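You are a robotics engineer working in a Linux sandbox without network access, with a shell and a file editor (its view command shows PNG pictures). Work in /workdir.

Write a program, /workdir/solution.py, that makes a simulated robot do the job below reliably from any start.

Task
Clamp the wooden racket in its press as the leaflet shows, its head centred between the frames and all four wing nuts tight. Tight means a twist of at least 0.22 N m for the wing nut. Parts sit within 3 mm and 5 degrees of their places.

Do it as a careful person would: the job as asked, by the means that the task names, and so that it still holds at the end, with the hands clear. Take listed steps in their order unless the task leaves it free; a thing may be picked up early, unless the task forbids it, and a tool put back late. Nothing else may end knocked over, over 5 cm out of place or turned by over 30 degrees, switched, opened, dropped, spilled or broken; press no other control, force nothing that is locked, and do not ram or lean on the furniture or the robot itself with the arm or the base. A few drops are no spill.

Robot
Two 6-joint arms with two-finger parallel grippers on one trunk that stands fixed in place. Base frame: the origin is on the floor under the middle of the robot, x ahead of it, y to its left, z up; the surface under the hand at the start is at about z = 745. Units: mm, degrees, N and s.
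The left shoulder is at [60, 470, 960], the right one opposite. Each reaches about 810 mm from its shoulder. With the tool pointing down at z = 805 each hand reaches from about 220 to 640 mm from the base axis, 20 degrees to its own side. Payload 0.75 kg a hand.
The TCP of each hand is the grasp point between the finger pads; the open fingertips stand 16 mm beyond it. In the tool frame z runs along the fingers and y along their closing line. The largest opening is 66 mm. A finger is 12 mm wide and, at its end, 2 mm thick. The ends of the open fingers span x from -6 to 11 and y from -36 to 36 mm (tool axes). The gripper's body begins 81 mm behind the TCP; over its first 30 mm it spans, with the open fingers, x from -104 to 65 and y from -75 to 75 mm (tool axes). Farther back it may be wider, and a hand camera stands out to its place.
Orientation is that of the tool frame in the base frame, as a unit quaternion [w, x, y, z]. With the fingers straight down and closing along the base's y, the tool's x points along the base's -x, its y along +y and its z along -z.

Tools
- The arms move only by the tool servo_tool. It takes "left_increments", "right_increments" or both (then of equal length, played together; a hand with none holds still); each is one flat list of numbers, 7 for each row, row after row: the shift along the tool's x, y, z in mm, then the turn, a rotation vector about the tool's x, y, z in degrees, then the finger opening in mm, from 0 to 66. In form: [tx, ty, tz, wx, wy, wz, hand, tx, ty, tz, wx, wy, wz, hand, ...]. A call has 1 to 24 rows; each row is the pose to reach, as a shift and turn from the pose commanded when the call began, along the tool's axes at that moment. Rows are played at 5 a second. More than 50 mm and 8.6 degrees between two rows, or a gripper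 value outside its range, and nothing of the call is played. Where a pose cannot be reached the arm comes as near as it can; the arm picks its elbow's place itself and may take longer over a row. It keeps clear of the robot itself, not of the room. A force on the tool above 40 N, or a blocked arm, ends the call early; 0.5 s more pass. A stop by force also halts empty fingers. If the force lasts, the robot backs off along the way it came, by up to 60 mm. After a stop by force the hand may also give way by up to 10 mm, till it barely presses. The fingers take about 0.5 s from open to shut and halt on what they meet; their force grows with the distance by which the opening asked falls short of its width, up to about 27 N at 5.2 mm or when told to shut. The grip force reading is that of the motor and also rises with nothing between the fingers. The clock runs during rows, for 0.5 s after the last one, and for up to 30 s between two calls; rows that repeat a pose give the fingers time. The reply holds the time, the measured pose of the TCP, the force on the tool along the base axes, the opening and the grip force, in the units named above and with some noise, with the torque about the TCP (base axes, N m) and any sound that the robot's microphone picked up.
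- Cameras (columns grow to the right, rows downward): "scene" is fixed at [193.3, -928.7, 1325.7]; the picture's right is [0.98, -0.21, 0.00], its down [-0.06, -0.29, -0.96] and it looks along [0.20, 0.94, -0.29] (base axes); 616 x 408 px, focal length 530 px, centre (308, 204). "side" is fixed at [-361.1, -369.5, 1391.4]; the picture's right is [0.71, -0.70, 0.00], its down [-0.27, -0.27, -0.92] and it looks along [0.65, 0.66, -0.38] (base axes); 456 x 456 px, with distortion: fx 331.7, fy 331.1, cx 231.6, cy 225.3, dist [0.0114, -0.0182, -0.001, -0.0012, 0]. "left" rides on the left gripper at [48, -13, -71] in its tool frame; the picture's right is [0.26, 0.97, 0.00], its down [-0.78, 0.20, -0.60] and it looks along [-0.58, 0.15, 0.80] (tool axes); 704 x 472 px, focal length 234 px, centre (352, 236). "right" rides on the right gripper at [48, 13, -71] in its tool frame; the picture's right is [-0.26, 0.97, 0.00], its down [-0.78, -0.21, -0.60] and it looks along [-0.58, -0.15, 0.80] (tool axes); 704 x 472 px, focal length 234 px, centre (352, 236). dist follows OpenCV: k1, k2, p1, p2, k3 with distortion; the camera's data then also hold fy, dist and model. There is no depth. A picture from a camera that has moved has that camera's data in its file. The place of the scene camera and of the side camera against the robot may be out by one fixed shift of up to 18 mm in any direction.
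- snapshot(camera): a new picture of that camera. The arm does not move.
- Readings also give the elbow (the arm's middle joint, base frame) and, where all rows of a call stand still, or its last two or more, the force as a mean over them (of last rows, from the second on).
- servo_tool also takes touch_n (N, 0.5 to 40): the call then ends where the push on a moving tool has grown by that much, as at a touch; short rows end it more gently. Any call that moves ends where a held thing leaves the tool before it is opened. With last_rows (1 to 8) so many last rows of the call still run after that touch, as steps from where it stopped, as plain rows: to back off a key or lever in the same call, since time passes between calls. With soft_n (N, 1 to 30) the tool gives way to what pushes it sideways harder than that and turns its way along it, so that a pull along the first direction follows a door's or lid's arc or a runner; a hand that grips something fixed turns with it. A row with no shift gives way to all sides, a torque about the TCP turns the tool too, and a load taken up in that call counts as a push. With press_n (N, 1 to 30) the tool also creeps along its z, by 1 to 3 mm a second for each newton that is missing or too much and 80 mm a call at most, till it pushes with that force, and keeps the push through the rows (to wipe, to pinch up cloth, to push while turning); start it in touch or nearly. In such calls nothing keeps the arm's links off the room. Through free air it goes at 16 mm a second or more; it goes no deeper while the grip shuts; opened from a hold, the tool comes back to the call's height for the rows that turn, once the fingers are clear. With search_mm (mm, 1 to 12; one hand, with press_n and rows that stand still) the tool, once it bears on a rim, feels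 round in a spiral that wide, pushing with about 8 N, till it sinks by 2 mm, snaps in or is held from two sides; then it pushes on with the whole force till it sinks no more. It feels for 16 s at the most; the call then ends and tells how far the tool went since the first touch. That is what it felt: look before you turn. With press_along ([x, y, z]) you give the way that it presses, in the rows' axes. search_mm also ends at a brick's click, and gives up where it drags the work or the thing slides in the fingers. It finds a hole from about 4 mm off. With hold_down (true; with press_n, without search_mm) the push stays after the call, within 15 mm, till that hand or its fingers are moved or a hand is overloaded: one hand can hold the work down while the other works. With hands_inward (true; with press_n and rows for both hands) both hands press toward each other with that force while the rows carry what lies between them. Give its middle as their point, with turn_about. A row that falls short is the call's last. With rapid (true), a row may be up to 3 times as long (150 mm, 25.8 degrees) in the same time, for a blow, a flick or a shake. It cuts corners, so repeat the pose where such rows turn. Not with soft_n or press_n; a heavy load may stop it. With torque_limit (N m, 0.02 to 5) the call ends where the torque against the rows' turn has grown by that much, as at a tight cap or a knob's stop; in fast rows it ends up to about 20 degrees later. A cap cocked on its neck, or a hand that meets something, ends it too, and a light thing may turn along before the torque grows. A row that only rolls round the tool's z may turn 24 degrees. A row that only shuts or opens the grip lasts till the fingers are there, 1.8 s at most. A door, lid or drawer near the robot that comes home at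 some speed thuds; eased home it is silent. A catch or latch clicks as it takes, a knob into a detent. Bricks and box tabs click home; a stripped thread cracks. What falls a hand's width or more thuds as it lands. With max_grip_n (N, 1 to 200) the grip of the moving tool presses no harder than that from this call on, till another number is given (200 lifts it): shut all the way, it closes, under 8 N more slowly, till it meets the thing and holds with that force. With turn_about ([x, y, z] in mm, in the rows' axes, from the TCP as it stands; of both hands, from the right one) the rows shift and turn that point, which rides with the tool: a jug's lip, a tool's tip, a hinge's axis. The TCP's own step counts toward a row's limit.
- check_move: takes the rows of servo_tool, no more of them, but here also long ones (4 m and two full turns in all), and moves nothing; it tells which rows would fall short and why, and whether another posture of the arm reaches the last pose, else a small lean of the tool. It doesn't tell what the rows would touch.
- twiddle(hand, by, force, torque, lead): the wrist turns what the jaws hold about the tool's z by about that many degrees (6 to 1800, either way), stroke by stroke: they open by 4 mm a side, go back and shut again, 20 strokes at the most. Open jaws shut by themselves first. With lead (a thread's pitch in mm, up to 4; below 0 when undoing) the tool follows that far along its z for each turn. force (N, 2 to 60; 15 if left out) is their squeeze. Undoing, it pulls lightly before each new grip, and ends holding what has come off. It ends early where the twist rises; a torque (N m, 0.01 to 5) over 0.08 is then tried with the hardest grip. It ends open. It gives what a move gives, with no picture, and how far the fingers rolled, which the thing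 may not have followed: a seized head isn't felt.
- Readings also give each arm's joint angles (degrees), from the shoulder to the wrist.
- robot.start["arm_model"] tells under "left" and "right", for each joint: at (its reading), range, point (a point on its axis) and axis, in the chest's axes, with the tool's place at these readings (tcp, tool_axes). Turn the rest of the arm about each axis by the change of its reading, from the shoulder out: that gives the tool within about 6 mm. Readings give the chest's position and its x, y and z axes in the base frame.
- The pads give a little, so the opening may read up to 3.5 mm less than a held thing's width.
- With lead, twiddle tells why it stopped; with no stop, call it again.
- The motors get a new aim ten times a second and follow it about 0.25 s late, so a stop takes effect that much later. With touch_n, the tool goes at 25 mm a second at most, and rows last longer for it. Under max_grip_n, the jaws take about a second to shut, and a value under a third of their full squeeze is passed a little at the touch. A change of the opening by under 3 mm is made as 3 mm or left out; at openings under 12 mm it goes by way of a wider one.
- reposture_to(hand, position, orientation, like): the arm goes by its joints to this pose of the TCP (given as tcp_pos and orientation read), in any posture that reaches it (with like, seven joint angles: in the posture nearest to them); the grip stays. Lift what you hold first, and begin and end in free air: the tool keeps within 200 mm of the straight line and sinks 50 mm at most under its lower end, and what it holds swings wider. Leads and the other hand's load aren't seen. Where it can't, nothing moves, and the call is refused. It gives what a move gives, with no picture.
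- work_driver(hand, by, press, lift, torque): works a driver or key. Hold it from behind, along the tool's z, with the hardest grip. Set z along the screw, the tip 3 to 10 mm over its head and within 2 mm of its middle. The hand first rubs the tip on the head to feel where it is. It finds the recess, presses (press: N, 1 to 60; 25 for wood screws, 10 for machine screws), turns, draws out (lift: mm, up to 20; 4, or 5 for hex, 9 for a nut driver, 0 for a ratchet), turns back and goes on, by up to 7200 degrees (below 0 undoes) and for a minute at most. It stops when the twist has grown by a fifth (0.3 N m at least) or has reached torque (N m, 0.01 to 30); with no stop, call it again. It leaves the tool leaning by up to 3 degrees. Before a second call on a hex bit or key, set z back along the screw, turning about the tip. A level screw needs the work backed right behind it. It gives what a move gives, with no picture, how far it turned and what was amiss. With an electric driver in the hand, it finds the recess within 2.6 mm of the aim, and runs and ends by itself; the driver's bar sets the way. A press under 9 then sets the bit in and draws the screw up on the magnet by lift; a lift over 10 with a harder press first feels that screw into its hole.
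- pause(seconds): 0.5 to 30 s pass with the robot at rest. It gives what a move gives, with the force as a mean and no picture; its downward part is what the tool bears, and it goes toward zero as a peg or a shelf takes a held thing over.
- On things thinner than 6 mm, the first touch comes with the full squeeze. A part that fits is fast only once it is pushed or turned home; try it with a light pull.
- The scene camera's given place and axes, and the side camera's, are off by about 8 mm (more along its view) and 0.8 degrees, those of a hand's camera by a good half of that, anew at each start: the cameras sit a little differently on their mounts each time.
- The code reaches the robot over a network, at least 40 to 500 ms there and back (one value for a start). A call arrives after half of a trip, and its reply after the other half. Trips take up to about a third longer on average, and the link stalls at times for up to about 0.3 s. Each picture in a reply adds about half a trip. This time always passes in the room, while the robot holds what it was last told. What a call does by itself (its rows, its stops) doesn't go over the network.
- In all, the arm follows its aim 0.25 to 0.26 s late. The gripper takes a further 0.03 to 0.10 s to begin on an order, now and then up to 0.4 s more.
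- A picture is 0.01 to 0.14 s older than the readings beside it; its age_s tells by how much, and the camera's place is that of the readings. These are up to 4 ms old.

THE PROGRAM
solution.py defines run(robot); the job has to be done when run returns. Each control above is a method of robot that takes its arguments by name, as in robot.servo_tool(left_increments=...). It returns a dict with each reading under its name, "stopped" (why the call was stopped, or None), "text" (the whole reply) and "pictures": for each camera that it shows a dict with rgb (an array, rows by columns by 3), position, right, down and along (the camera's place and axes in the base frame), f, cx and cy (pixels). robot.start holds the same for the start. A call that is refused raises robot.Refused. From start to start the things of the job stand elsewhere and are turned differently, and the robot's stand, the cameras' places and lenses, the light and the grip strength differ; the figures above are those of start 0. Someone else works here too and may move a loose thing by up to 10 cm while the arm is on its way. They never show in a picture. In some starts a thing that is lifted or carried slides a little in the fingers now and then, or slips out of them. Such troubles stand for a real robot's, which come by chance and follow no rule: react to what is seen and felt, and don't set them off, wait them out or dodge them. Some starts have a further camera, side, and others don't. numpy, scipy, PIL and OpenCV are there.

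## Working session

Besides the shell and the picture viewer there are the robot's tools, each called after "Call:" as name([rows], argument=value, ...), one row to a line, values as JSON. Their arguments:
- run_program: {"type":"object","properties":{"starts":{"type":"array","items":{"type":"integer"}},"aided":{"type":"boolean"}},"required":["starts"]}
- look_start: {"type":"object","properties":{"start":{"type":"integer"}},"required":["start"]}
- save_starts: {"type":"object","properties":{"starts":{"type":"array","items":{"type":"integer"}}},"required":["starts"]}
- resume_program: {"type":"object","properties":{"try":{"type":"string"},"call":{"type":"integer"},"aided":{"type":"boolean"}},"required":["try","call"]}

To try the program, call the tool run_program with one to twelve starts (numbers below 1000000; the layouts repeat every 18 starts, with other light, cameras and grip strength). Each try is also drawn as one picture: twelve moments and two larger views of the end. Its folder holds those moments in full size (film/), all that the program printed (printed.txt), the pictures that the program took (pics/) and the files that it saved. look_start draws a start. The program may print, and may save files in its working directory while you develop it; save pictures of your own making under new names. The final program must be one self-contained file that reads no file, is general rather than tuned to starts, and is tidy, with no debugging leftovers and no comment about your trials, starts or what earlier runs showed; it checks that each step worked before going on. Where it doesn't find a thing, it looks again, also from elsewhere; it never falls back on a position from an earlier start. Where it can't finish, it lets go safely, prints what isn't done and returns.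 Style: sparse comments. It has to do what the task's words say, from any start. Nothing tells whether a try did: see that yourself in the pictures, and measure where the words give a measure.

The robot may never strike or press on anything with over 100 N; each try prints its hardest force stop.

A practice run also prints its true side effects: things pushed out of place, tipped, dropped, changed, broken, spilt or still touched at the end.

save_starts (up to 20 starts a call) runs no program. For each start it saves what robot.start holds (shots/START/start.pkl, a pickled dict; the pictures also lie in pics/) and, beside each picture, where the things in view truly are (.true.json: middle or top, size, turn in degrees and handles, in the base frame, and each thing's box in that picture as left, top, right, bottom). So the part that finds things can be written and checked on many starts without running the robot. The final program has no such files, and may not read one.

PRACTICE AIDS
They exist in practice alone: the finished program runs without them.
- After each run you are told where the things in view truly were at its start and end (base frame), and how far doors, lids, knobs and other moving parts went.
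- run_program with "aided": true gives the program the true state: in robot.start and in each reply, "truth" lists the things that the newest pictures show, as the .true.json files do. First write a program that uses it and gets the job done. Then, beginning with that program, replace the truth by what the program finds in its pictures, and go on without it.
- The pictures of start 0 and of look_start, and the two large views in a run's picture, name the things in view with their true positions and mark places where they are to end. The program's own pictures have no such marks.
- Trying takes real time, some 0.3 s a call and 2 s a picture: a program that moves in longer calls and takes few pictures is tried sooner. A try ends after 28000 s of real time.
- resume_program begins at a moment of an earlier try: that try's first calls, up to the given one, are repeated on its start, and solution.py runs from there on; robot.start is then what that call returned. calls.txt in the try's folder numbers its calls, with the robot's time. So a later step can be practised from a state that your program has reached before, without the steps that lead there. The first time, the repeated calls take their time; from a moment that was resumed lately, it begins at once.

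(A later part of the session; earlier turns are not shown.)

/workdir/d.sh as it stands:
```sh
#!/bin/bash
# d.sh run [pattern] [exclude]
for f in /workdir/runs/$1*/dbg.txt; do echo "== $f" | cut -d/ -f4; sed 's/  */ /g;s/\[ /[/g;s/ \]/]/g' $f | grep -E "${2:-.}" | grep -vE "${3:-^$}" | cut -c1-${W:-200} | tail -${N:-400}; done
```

Call:
resume_program(try="023_start4", call=634)

```text
start 4: the program ran to its end; ended at 1504 s after 224 calls; force stops 0; side effects: none; picture: runs/025_start4/film.png
truly, at the start (base frame, mm): studded press frame middle [481.0, 209.0, 768.0], turned -91.0 degrees; wooden racket middle [333.0, 327.0, 756.0], turned -91.0 degrees; top press frame middle [632.0, 547.0, 759.0], turned -114.0 degrees; black spacer middle [284.0, -79.0, 759.0], turned 46.0 degrees; steel washer middle [326.0, -61.0, 763.0], turned 90.0 degrees; black spacer middle [428.0, -219.0, 755.0], turned -98.0 degrees; steel washer middle [326.0, -117.0, 763.0], turned 90.0 degrees; black spacer middle [427.0, -114.0, 754.0], turned -79.0 degrees; steel washer middle [326.0, -173.0, 763.0], turned 90.0 degrees; black spacer middle [278.0, -117.0, 759.0], turned 7.0 degrees; steel washer middle [326.0, -229.0, 763.0], turned 90.0 degrees; wing nut middle [369.0, -57.0, 761.0], turned -101.0 degrees; wing nut middle [384.0, -117.0, 764.0], turned -180.0 degrees; wing nut middle [384.0, -173.0, 764.0], turned -180.0 degrees; wing nut middle [384.0, -229.0, 764.0], turned -180.0 degrees; fittings board middle [326.0, -145.0, 753.0], turned -90.0 degrees
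truly, at the end (base frame, mm): studded press frame middle [456.0, 279.0, 768.0], turned -93.0 degrees; wooden racket middle [450.0, 72.0, 760.0], turned -92.0 degrees; top press frame middle [456.0, 280.0, 780.0], turned -93.0 degrees; steel washer middle [560.0, 392.0, 777.0], turned 162.0 degrees; steel washer middle [364.0, 401.0, 777.0], turned 119.0 degrees; steel washer middle [529.0, 157.0, 777.0], turned 126.0 degrees; steel washer middle [374.0, 164.0, 777.0], turned 117.0 degrees; wing nut middle [368.0, -59.0, 761.0], turned -101.0 degrees; wing nut middle [559.0, 393.0, 790.0], turned -75.0 degrees; wing nut middle [363.0, 401.0, 790.0], turned -79.0 degrees; wing nut middle [384.0, -229.0, 764.0], turned -180.0 degrees; red scrap tray middle [491.0, -475.0, 759.0], turned -90.0 degrees; white butt cap middle [471.0, -589.0, 760.0], turned -90.0 degrees; press leaflet middle [754.0, 147.0, 878.0], turned -91.0 degrees; fittings board middle [326.0, -145.0, 753.0], turned -90.0 degrees
```

```bash
cd /workdir && ./d.sh 025 '.' 'candid|track|shut|\] washer|\] wing nut|held|wind' | cut -c1-150 | head -130
```

```text
025_start4
[639] close wing nut [387.17 -119.18 764.] [-0.7 -1.12 0.] 0.00 0.77 grip right 0.00 0
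[645] restage wing nut [260. 15. 755.8] [0. 0. 7.39]
[653] staged [-0.77 -0.06 -0.8] 0.00 0.76
[658] close wing nut [257.83 16.36 755.] [-1.4 1.43 0.] 0.00 0.75 grip left 8.00 0
[669] sighted [0.82 -0.48 -2.07] 0.77
[673] onto wing nut 0 0 [-0.1 -0.32 3.94] [0.47 -1.12 -1.17]
[678] sighted [1.59 -0.29 -2.31] 0.82
[688] onto wing nut 0 0 [0.54 0.13 3.25] [0.19 -1.16 -0.55]
[694] onto wing nut 0 -1.40 [-0.38 -0.22 3.06] [1.11 0.18 -5.47]
[696] first stroke 0.03 [0.22 -0.29 -6.27]
[704] stroke [-2.33 -1.77 -3.7] 0.04 19.80 None
[709] stroke [-1.52 0.54 -2.79] 0.02 20.00 None
[713] stroke [-2.52 -1.66 -2.1] 0.05 20.50 None
[717] stroke [-1.31 0.14 -1.99] 0.05 20.00 None
[721] stroke [-1. -0.86 -0.28] 0.06 20.20 None
[726] stroke [-0.5 -0.46 -0.78] 0.06 19.80 None
[730] stroke [-1.61 -0.36 -0.79] 0.06 20.00 None
[734] stroke [-0.8 -0.16 -0.38] 0.07 20.50 None
[738] stroke [-1.11 -0.26 -0.39] 0.07 20.00 None
[746] sighted [2.22 1.19 -1.63] 0.76
[751] REL [456.7 278.99 -1.49] [-0.51 1.48 -0.14] [0.74 -0.93 0.34]
[751] CHECKPOINT nut clock 1310.90 cpu 3.36
[755] close wing nut [386.68 -175.21 764.] [-1.24 -1.09 0.] 0.00 0.77 grip right 0.00 0
[761] restage wing nut [260. 15. 755.8] [0. 0. 7.39]
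[769] staged [-0.71 0.63 -0.8] 0.00 0.78
[774] close wing nut [257.86 17.12 755.] [-1.44 1.49 0.] 0.00 0.75 grip left 8.00 0
[785] sighted [-0.65 1.04 -3.08] 1.63
[791] onto wing nut 1 0 [0.49 0.3 3.32] [-0.02 0.13 -6.59]
[793] first stroke 0.03 [0.14 1.78 -7.6]
[799] stroke [-2. -1.37 -1.41] 0.07 20.00 None
[804] stroke [-1.8 -1.27 -1.61] 0.06 20.50 None
[808] stroke [-2.41 -0.46 -1.51] -0.01 20.50 None
[812] stroke [0.12 0.03 -0.91] -0.00 20.00 None
[816] stroke [-0.69 0.53 -0.91] -0.01 20.20 None
[821] stroke [-0.48 0.13 -0.71] 0.00 19.80 None
[825] stroke [-0.57 -0.07 -0.31] 0.03 20.00 None
[829] stroke [-0.27 0.03 -0.31] 0.05 20.20 None
[833] stroke [-0.27 -0.36 -0.11] 0.02 20.00 None
[841] sighted [1.17 2.53 -2.21] 1.22
[858] Traceback (most recent call last):
 File "solution.py", line 1837, in run
 job.attempt(job.start_nut,k,tries=2); job.inspect([b.top,b.frame,b.racket],[-50,50],290); dbg('REL',b.frame.place,b.top.place-b.frame.place,b.racket.
 ~~~~~~~~~~~^^^^^^^^^^^^^^^^^^^^^^^^^^^^^^^^^^^^^^^
 File "solution.py", line 1626, in inspect
 self.locate(left, thing)
 ~~~~~~~~~~~^^^^^^^^^^^^^
 File "solution.py", line 1347, in locate
 raise Trouble(f"the {thing.name} was not found")
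<run_path>.Trouble: the racket was not found
[858] CHECKPOINT fail clock 1504.10 cpu 6.76
```

```bash
cd /workdir && ls && wc -l src/*
```

```text
an0.py
an1.py
an10.py
an11.py
an12.py
an13.py
an14.py
an15.py
an16.py
an17.py
an18.py
an2.py
an3.py
an4.py
an5.py
an6.py
an7.py
an8.py
an9.py
build.py
d.sh
dev.py
e1.py
e2.py
e3.py
e4.py
e5.py
fit0.pkl
fit1.pkl
fit3.pkl
lib.py
mont.py
pics
plot.py
runs
shots
solution.py
src
start0
t1.py
t2.py
t3.py
t4.py
t5.py
t_off1.py
v
vis0.py
x0.py
  317 src/a_core.py
  425 src/b_shot.py
  210 src/c_parts.py
  109 src/d_survey.py
   55 src/dbg.py
   91 src/e_bench.py
  136 src/f_hand.py
  485 src/j_job.py
 1828 total
```

```bash
cd /workdir && cat src/j_job.py
```

```text
class Job:
    def __init__(self, robot):
        self.robot = robot
        self.left, self.right = Arm(robot, "left"), Arm(robot, "right")
        self.bench = Bench()
        self.lost = self.in_hand = None
        self.rise = {}

    def use(self, arm):
        """Gets the other arm out of the way."""
        other = self.right if arm is self.left else self.left
        if other.p[1] * np.sign(other.shoulder[1]) < 380:
            park(other)
        return arm

    def survey(self):
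        """Calibrates both arms and finds the board and the two frames."""
        left, right, bench = self.left, self.right, self.bench
        board, frame, top = bench.board, bench.frame, bench.top
        acquaint(self.use(right), board, [(300, -110, 0), (300, -280, 0), (280, -40, 30), (380, -200, 0)],
                 np.arange(-40, 41, 4.0))
        by_right = board.place.copy()
        views = acquaint(self.use(left), frame, [(380, 260, 0), (380, 120, 0), (380, 400, 0), (300, 260, 0)],
                         np.arange(-60, 61, 4.0))
        shots = [shot for shot, _ in views]
        top.place = frame.place + [150, 340, 0]
        for thing in (top, board):
            views += [(self.locate(left, thing), thing)]
            middle = thing.pose()[0]
            shot = view(left, middle, outward(left, middle) + 35, 280, 10)
            views += [(shot, thing)] if shot and thing.track([shot], (12, 6, 3)) else []
        scores = calibrate(left, views, shots, (12, 6, 4, 3))
        dbg("left", left.errors, np.array(scores))  #dbg
        for _ in range(3):
            by_left = board.place.copy()
            self.locate(right, board)
            if norm(board.place - by_right) < 3:
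                tie(right, board.place, by_left)
                board.place = by_left
                dbg("places", by_right, board.place, frame.place, top.place)  #dbg
                return
            by_right = board.place.copy()
            self.locate(left, board)
        raise Trouble("the board does not keep still")

    def locate(self, arm, thing):
        """Looks for a thing where it was last, then around there; gives the picture that shows it."""
        self.use(arm)
        arm.grip = WIDE if arm.grip else 0
        middle = thing.pose()[0]
        yaws = thing.place[2] + thing.turns
        for shift, turn, distance in ((0 * X, 0, 310), (0 * X, 50, 380), (110 * Y, -30, 340), (-110 * Y, 30, 340),
                                      (-110 * X, -60, 340), (110 * X, 0, 340)):
            shot = view(arm, middle + shift, outward(arm, middle) + turn, distance, 6)
            if shot and sight(arm, thing, shot, yaws):
                return shot
        raise Trouble(f"the {thing.name} was not found")

    def find(self, kind):
        """The loose fittings of that kind, the handiest for the left arm first."""
        bench = self.bench

        def places():
            if self.lost is not None:
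                yield from [(flat(self.lost) + TABLE * Z, turn) for turn in (0, 70)]
            self.lost = None
            self.locate(self.right, bench.board)
            yield from [(bench.board.to_world([x, 0, 0]), 0) for x in (0, 120)]
            for turn in (60, -60):
                yield from [(bench.board.to_world([x, y, 0]), turn) for x in (110, -10) for y in (70, -70)]
                yield from [(bench.frame.to_world([x, y, 0]), turn) for y in range(-220, 341, 140) for x in (-160, -20, 120)]
        spots = places()
        while not any(isinstance(part, kind) for part in bench.loose):
            p, turn = next(spots, (None, 0))
            if p is None:
                raise Trouble(f"no further {kind.name} was found")
            arm = self.use(self.left if p[1] > 40 else self.right)
            arm.grip = WIDE
            shot = view(arm, p, outward(arm, p) + turn, 220)
            if shot:
                bench.scan(shot)
        return sorted((part for part in bench.loose if isinstance(part, kind)),
                      key=lambda part: norm(part.p - self.left.shoulder) + 100 * (part.tilt > 10) - 100 * part.score)

    def pick(self, part, plan):
        """Takes a fitting by the grip that `plan` gives for it once it has been seen closely."""
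        bench, grip = self.bench, plan(part)
        for _ in range(3):
            arm = self.use(grip.arm)
            arm.grip = grip.opening
            travel(arm, grip.p + 42 * Z, grip.R, CARRY)
            seen = bench.study(type(part), arm.look(), part.p, 12)
            dbg("close", part.name, seen.p, seen.p - part.p, seen.tilt, seen.score, "grip", arm.side, grip.yaw, grip.lean)  #dbg
            bench.loose.remove(part)
            self.lost = part.p
            if seen.score < 0.7 * part.sure:
                raise Trouble(f"the {part.name} is no longer there")
            part, before = seen, grip
            bench.loose.append(part)
            grip = plan(part)
            if grip is None:
                raise Trouble(f"the {part.name} does not lie as it seemed")
            if grip.arm is arm and norm(vec(grip.R @ before.R.T)) < 20 and norm(grip.p - before.p) < 8:
                break
        arm = self.use(grip.arm)
        arm.grip = grip.opening
        travel(arm, grip.p + 22 * Z, grip.R, CARRY)
        arm.descend(grip.p, grip.R, 1.5, 2.5 if grip.flush else 1.3, free=not grip.flush)
        arm.fingers(0, 3)
        grip.offset = (part.p - arm.p) @ arm.R * [1, 0, 1]
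        dbg("shut", arm.p - grip.p, arm.opening)  #dbg
        bench.loose.remove(part)
        if not grip.holding():
            arm.fingers(grip.opening)
        arm.go(grip.p + 42 * Z, grip.R)
        self.in_hand = grip
        grip.check(arm.look())
        return grip

    def staging(self, part):
        """A grip that lets one of the hands stand a fitting upright where the left hand can take it."""
        bench = self.bench
        spots = bench.spots(part, self.left, self.right)

        def setting(grip):
            axis = grip.part.R[:, 2] * (1 if isinstance(grip.part, Nut) else np.sign(grip.part.R[2, 2] + 1e-6))
            upright = grip.lean + np.degrees(np.arctan2(axis @ heading(grip.yaw), axis[2]))
            lean = np.clip(upright, -32, 47)
            for spot in spots if abs(upright - lean) < 19 else ():
                p = spot + Z * (grip.held(spot, downward(0, lean)).depth() + 0.8)
                R = stance(bench, grip, p, lean, outward(grip.arm, p))
                if R is not None:
                    return p, R
            return None
        leans = range(0, 37, 6) if part.tilt < 10 else (-32, -25, -16, -8, 0, 8, 18, 30, 42)
        for arm in (self.right, self.left) if part.p[1] < 60 else (self.left, self.right):
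            for grip in grips(bench, arm, part, leans):
                grip.setting = setting(grip)
                if grip.setting:
                    return grip
        return None

    def restage(self, part):
        bench, grip = self.bench, self.pick(part, self.staging)
        arm, (p, R) = grip.arm, grip.setting
        dbg("restage", part.name, p, vec(R @ DOWN.T))  #dbg
        grip.put(p, R)
        bench.loose.append(bench.study(type(part), arm.look(), p, 12))
        dbg("staged", bench.loose[-1].p - p, bench.loose[-1].tilt, bench.loose[-1].score)  #dbg

    def fetch(self, kind, k, seat):
        """Gets a fitting into the left hand, upright, in a grip that suits stud `k`."""
        left, bench = self.left, self.bench
        p = bench.stud(k, seat + kind.height / 2 + DROP)
        leans = [lean for lean in ([0] if kind is Nut else range(0, 40, 3))
                 if stance(bench, Grip(left, kind(p), p[2] - 8, 0, lean), p, lean, outward(left, p), 75) is not None]
        if not leans:
            raise Trouble("a stud is out of reach")
        leans = [lean for lean in leans if lean <= max(leans[0] + 6, 27)]

        def plan(part):
            return next(grips(bench, left, part, leans), None) if part.tilt < 10 else None
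        for _ in range(5):
            parts = self.find(kind)
            part = next(filter(plan, parts), None)
            if part:
                return self.pick(part, plan)
            part = next(filter(self.staging, parts), None)
            if part:
                self.restage(part)
            else:
                bench.loose = [other for other in bench.loose if other not in parts]
        raise Trouble(f"no {kind.name} could be taken")

    def regain(self):
        """Finds the press again."""
        bench = self.bench
        if bench.frame.covered:
            before = bench.top.place.copy()
            self.locate(self.left, bench.top)
            bench.carry_along(before)
        else:
            self.locate(self.left, bench.frame)

    def flank(self, p, R):
        """Pictures from both sides of a pose of the left hand."""
        left, shots = self.left, []
        for at in sorted((p + side * R[:, 1] for side in (-24, 46)), key=lambda at: norm(at - left.p)):
            travel(left, at, leaned(left, at, R), CARRY)
            shots.append(left.look())
        return shots

    def aim(self, grip, k):
        """Sights stud `k`, or the washer on it; gives the stud's top and the tool's axes for it."""
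        bench = self.bench
        for _ in range(4):
            stud = bench.stud(k)
            R = stance(bench, grip, stud - grip.travel * Z, grip.lean, self.facing(grip, k), 60)
            if R is None:
                raise Trouble("a stud is out of reach")
            shots = self.flank(grip.tool(stud + Z * (grip.part.height / 2 + 30), R), R)
            grip.check(shots[-1])
            mark, rise = (Washer, self.rise[k]) if isinstance(grip.part, Nut) else (Stud, 0)
            seen = mark(stud - rise).sighted(shots)
            if seen is not None:
                return seen + rise, R
            self.regain()
        raise Trouble("a stud does not show")

    def onto(self, grip, k, seat):
        """Brings the held fitting over stud `k` and a little way down it; gives the stud's top and the tool's axes."""
        left, half = self.left, grip.part.height / 2
        grip.travel = Frame.STUD_TOP - seat - half - DROP
        for shifts in ([0], [0, -1.4], [0, 1.4], [1.5j, -1.5j], [-2.6, 2.6], [-2 + 2j, -2 - 2j], [2 + 2j, 2 - 2j]):
            top, R = self.aim(grip, k)
            for shift in shifts:
                p = grip.tool(top + Z * half, R) + rot(Z * bearing(-R[:, 0])) @ [np.real(shift), np.imag(shift), 0]
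                left.descend(p + 3 * Z, R, 0.6, 2.0, 5)
                miss = left.p - p
                left.go(p - 7 * Z, R, 2.5, free=False)
                left.look()  #dbg
                dbg("onto", grip.part.name, k, shift, miss @ rot(Z * bearing(-R[:, 0])), (left.p - p) @ rot(Z * bearing(-R[:, 0])))  #dbg
                if left.p[2] < p[2] - 3.6:
                    return top, R
            left.go(p + 12 * Z, R)
        raise Trouble(f"the {grip.part.name} does not go onto its stud")

    def facing(self, grip, k):
        return outward(self.left, self.bench.stud(k)) + 100 * isinstance(grip.part, Nut)

    def slip_on(self, kind, k, seat):
        """Puts a spacer or a washer on stud `k`, to lie at the height `seat`."""
        left = self.left
        grip = self.fetch(kind, k, seat)
        top, R = self.onto(grip, k, seat)
        self.lost = top
        p = grip.tool(top - grip.travel * Z, R)
        left.go(flat(left.p) + Z * p[2], R, 5, free=False)
        grip.check(left.look())
        left.fingers(grip.width + 14)
        above = grip.tool(top + Z * (kind.height / 2 + 30), R)
        left.go(above, R, hold=0)
        place = top + Z * (seat + kind.height / 2 - Frame.STUD_TOP)
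        seen = kind(place).sighted(self.flank(above, R))
        if seen is None or norm(seen - place) > 4:
            raise Trouble(f"a {kind.name} is not on its stud")
        self.rise[k] = top - place + 0.7 * flat(place - seen)
        self.lost = None

    def start_nut(self, k):
        """Threads a wing nut onto stud `k` and spins it down to just short of its washer."""
        left = self.left
        grip = self.fetch(Nut, k, SEAT)
        top, R = self.onto(grip, k, SEAT)
        left.go(flat(left.p) + Z * (grip.tool(top, R)[2] + Nut.height / 2 - 9.5), R, 3, free=False)
        if left.roll(180, torque_limit=0.15):
            left.roll(-150)
            raise Trouble("a wing nut does not take its thread")
        dbg("first stroke", left.twist, left.p - grip.tool(top + 10 * Z, R))  #dbg
        self.in_hand = None
        left.fingers(CLEAR)
        left.roll(-180)
        p = top + Z * (SEAT - Frame.STUD_TOP + 5 + TIP)
        left.descend(p, R, 1.0, 1.5)
        for _ in range(9):
            left.grip = Nut.width + 6
            left.nudge(0.5 * (p - left.p))
            jammed = left.roll(210, torque_limit=0.15)
            dbg("stroke", left.p - p, left.twist, left.opening, jammed)  #dbg
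            left.fingers(CLEAR)
            if jammed:
                break
            left.roll(-210)
            if _ % 4 == 0: left.look()  #dbg
        left.go(left.p + 45 * Z)
        self.sight_nut(k)

    def sight_nut(self, k):
        """The wing nut on stud `k`."""
        left, bench = self.left, self.bench
        left.grip = CLEAR
        for _ in range(3):
            nut = Nut(bench.stud(k, SEAT + Nut.height / 2))
            shots = self.flank(nut.p + 48 * Z, downward(outward(left, nut.p) + 60))
            nut.R = nut.turned(shots[0], 8).R
            seen = nut.sighted(shots)
            if seen is not None:
                return Nut(seen, nut.R)
            self.regain()
        raise Trouble("a wing nut is not on its stud")

    def wind(self):
        """Turns the held nut on until it is tight, or the wrist is at its end; tells which."""
        left, slack, before = self.left, 0, 0.0
        while left.q[5] > -150:
            if slack == 4:
                slack = 0
                left.roll(left.q[5] + 155, 9, torque_limit=0.12)
            left.roll(3)
            dbg("wind", left.q[5], left.twist, left.opening, left.p)  #dbg
            if min(left.twist, before) > TIGHT:
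                return True
            before = left.twist
            slack = slack + 1 if before < 0.12 else 0
        return False

    def tighten(self, k):
        left = self.left
        nut = self.sight_nut(k)
        p = nut.p + Z * (3 + TIP - Nut.height / 2)
        for _ in range(10):
            ahead = outward(left, p) + 55
            R = downward(ahead + wrap(bearing(nut.R[:, 0]) - ahead, 180))
            travel(left, p + 12 * Z, R, 0)
            left.descend(p, R, 0.8, 1.3)
            left.fingers(0, 2)
            if not Nut.width - 3 < left.opening < Nut.span + 2:
                raise Trouble("a wing nut is not in the fingers")
            tight = self.wind()
            left.fingers(CLEAR)
            if tight:
                left.look()  #dbg
                left.go(left.p + 45 * Z)
                return
            nut = nut.turned(left.look(), 4)
        raise Trouble("a wing nut does not get tight")

    def inspect(self, things, yaws, distance=250):
        """Measures things that lie together, from several sides; looks for them if they have gone."""
        left, middle = self.left, things[0].pose()[0]
        left.grip = WIDE
        shots = [view(left, middle, outward(left, middle) + yaw, distance) for yaw in yaws]
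        shots = [shot for shot in shots if shot]
        for thing in things:
            if not (shots and thing.track(shots, (12, 6, 3))):
                self.locate(left, thing)
        return shots

    def shaft_clasp(self):
        """A hold on the racket's shaft that reaches both where it lies and the press."""
        racket, frame = self.bench.racket, self.bench.frame
        for pitch, roll in sorted(((a, b) for a in range(0, 39, 3) for b in (0, 7, 14)), key=lambda ab: ab[0] + 3 * ab[1]):
            clasp = Clasp(self.left, racket, np.array([0, -156, 5.35]), rot(-Y * roll) @ downward(-90, pitch), 7.0, 4.2 - roll / 10)
            if clasp.suits(racket.pose(), frame.pose()):
                return clasp
        raise Trouble("the racket is out of reach")

    def off_centre(self):
        """How far the racket's head is from the frame's middle, and how far it is turned."""
        racket, frame = self.bench.racket, self.bench.frame
        return norm((racket.place - frame.place)[:2]), abs(wrap(racket.place[2] - frame.place[2]))

    def lay_racket(self):
        left, racket, frame = self.left, self.bench.racket, self.bench.frame
        if racket.place is None:
            racket.place = frame.place + [-150, 320, 0]
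        self.inspect([frame], [0], 290)
        self.locate(left, racket)
        if self.off_centre()[0] < 20:
            racket.z = frame.z + Frame.THICK
            return
        self.inspect([racket], [-60], 200)
        clasp = self.shaft_clasp()
        clasp.take()
        clasp.bring(racket.place, TABLE + 62, 12, free=False)
        clasp.check()
        clasp.bring(frame.place, TABLE + 62, 22)
        left.look()  #dbg
        racket.place = clasp.place()
        clasp.check()
        racket.z = frame.z + Frame.THICK
        clasp.bring(frame.place, racket.z + 12, 10)
        clasp.bring(frame.place, racket.z + 0.5, 4, free=False)
        clasp.release()

    def centre_racket(self):
        racket, frame = self.bench.racket, self.bench.frame
        for round_ in range(7):
            reckoned = racket.place.copy()
            self.inspect([racket, frame], [-70, 70])
            bias = np.clip(racket.place - reckoned, -3, 3)
            off, turned = self.off_centre()
            dbg("racket", racket.place - frame.place, bias)  #dbg
            if off < 1.0 + 0.15 * round_ and turned < 1.5:
                return
            if off > 25:
                raise Trouble("the racket is not in the frame")
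            clasp = self.shaft_clasp()
            clasp.take()
            clasp.slide(frame.place - bias * [1, 1, 0], racket.z + 1.5)
            clasp.release()
        raise Trouble("the racket's head is not centred")

    def bar_clasp(self, *poses):
        for lean in range(0, 39, 3):
            clasp = Clasp(self.left, self.bench.top, np.array([0, 0, 21.0]), downward(0, lean), 25.0, 7.0 - lean / 15)
            if clasp.suits(*poses):
                return clasp
        raise Trouble("the top frame is out of reach")

    def lay_top(self):
        left, top, frame = self.left, self.bench.top, self.bench.frame
        self.locate(left, top)
        self.inspect([top], [0], 230)
        clasp = self.bar_clasp(top.pose(), frame.pose())
        clasp.take()
        left.look()  #dbg
        clear = frame.z + Frame.STUD_TOP
        clasp.bring(top.place, clear + 18, 10, free=False)
        clasp.check()
        clasp.bring(frame.place + [0, max(top.place[1] - frame.place[1] - 60, 0), 0], clear + 18)
        clasp.bring(frame.place, clear + 18)
        left.look()  #dbg
        top.place = clasp.place()
        clasp.check()
        shifts = [(0, 0, 0)] * 2 + [(2.2 * x, 2.2 * y, 0) for x, y, _ in circle(1, 0, 6)] + [(0, 0, 1), (0, 0, -1)]
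        for shift in shifts:
            place = frame.place + shift
            left.descend(*clasp.tool(np.r_[place[:2], clear + 4], rot(Z * place[2])), 0.8, 2)
            dbg("top over", clasp.place() - frame.place)  #dbg
            clasp.bring(place, clear - 9, 3, free=False)
            sunk = clear - (left.p - left.R @ clasp.axes.T @ clasp.offset)[2]
            dbg("top", shift, sunk, vec(left.R @ clasp.axes.T))  #dbg
            left.look()  #dbg
            if sunk > 5.5:
                break
        else:
            raise Trouble("the top frame does not go onto the studs")
        top.z = frame.z + STACK - Frame.THICK
        clasp.bring(clasp.place(), top.z + 1, 4, free=False)
        dbg("top down", (left.p - left.R @ clasp.axes.T @ clasp.offset)[2] - top.z, vec(left.R @ clasp.axes.T))  #dbg
        clasp.release()
        frame.covered = True
        self.inspect([top, frame], [-50, 50], 290)
        dbg("top on", top.place - frame.place)  #dbg

    def shift_press(self, place):
        """Slides the press over the table by the top frame's bar."""
        top, frame = self.bench.top, self.bench.frame
        for _ in range(3):
            way = place - frame.place
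            if norm(way[:2]) < 2 and abs(way[2]) < 1.5:
                return
            clasp = self.bar_clasp(top.pose(), top.pose(top.place + way))
            clasp.take()
            before = top.place.copy()
            clasp.slide(before + way, top.z - 1.5, 1.0, 4)
            clasp.release()
            self.bench.carry_along(before)
            self.inspect([top, frame], [-50, 50], 290)
            dbg("press", frame.place - place, top.place - frame.place)  #dbg

    def handy_place(self):
        """A near place for the press at which the upright hand reaches every stud and the handle clears the board."""
        bench = self.bench
        studs = flat(bench.frame.to_world(Frame.STUDS) - self.left.shoulder)
        spare = bench.frame.place[0] - 30 - bench.board.to_world(bench.board.skyline())[:, 0].max()
        shifts = [np.array([-x, y, 0.0]) for x in range(0, int(max(spare, 0)) + 1, 5) for y in range(0, 300, 10)]
        return bench.frame.place + min(shifts, key=lambda s: norm(s) + 12 * max(norm(studs + s).max() - 570, 0))

    def let_go(self):
        grip, self.in_hand = self.in_hand, None
        if grip and grip.arm.grip == 0 and grip.arm.opening > 2:
            grip.put(grip.part.p, grip.R)
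            self.lost = grip.part.p
        for arm in (self.left, self.right):
            if arm.grip == 0 and arm.opening > 3:
                arm.move(flat(arm.p) + Z * (self.bench.support(arm.tip) + TIP + 6), step=8, free=False, touch_n=12)
            if arm.grip == 0:
                arm.fingers(min(arm.opening + 20, WIDE))
            if arm.p[2] < CARRY - 10:
                above = flat(arm.p) + Z * CARRY
                arm.move(above, leaned(arm, above, arm.R))

    def attempt(self, step, *arguments, tries=5):
        for left_over in range(tries - 1, -1, -1):
            try:
                return step(*arguments)
            except Trouble as trouble:
                dbg("TROUBLE", step.__name__, trouble)  #dbg
                self.let_go()
                if not left_over:
                    raise
```

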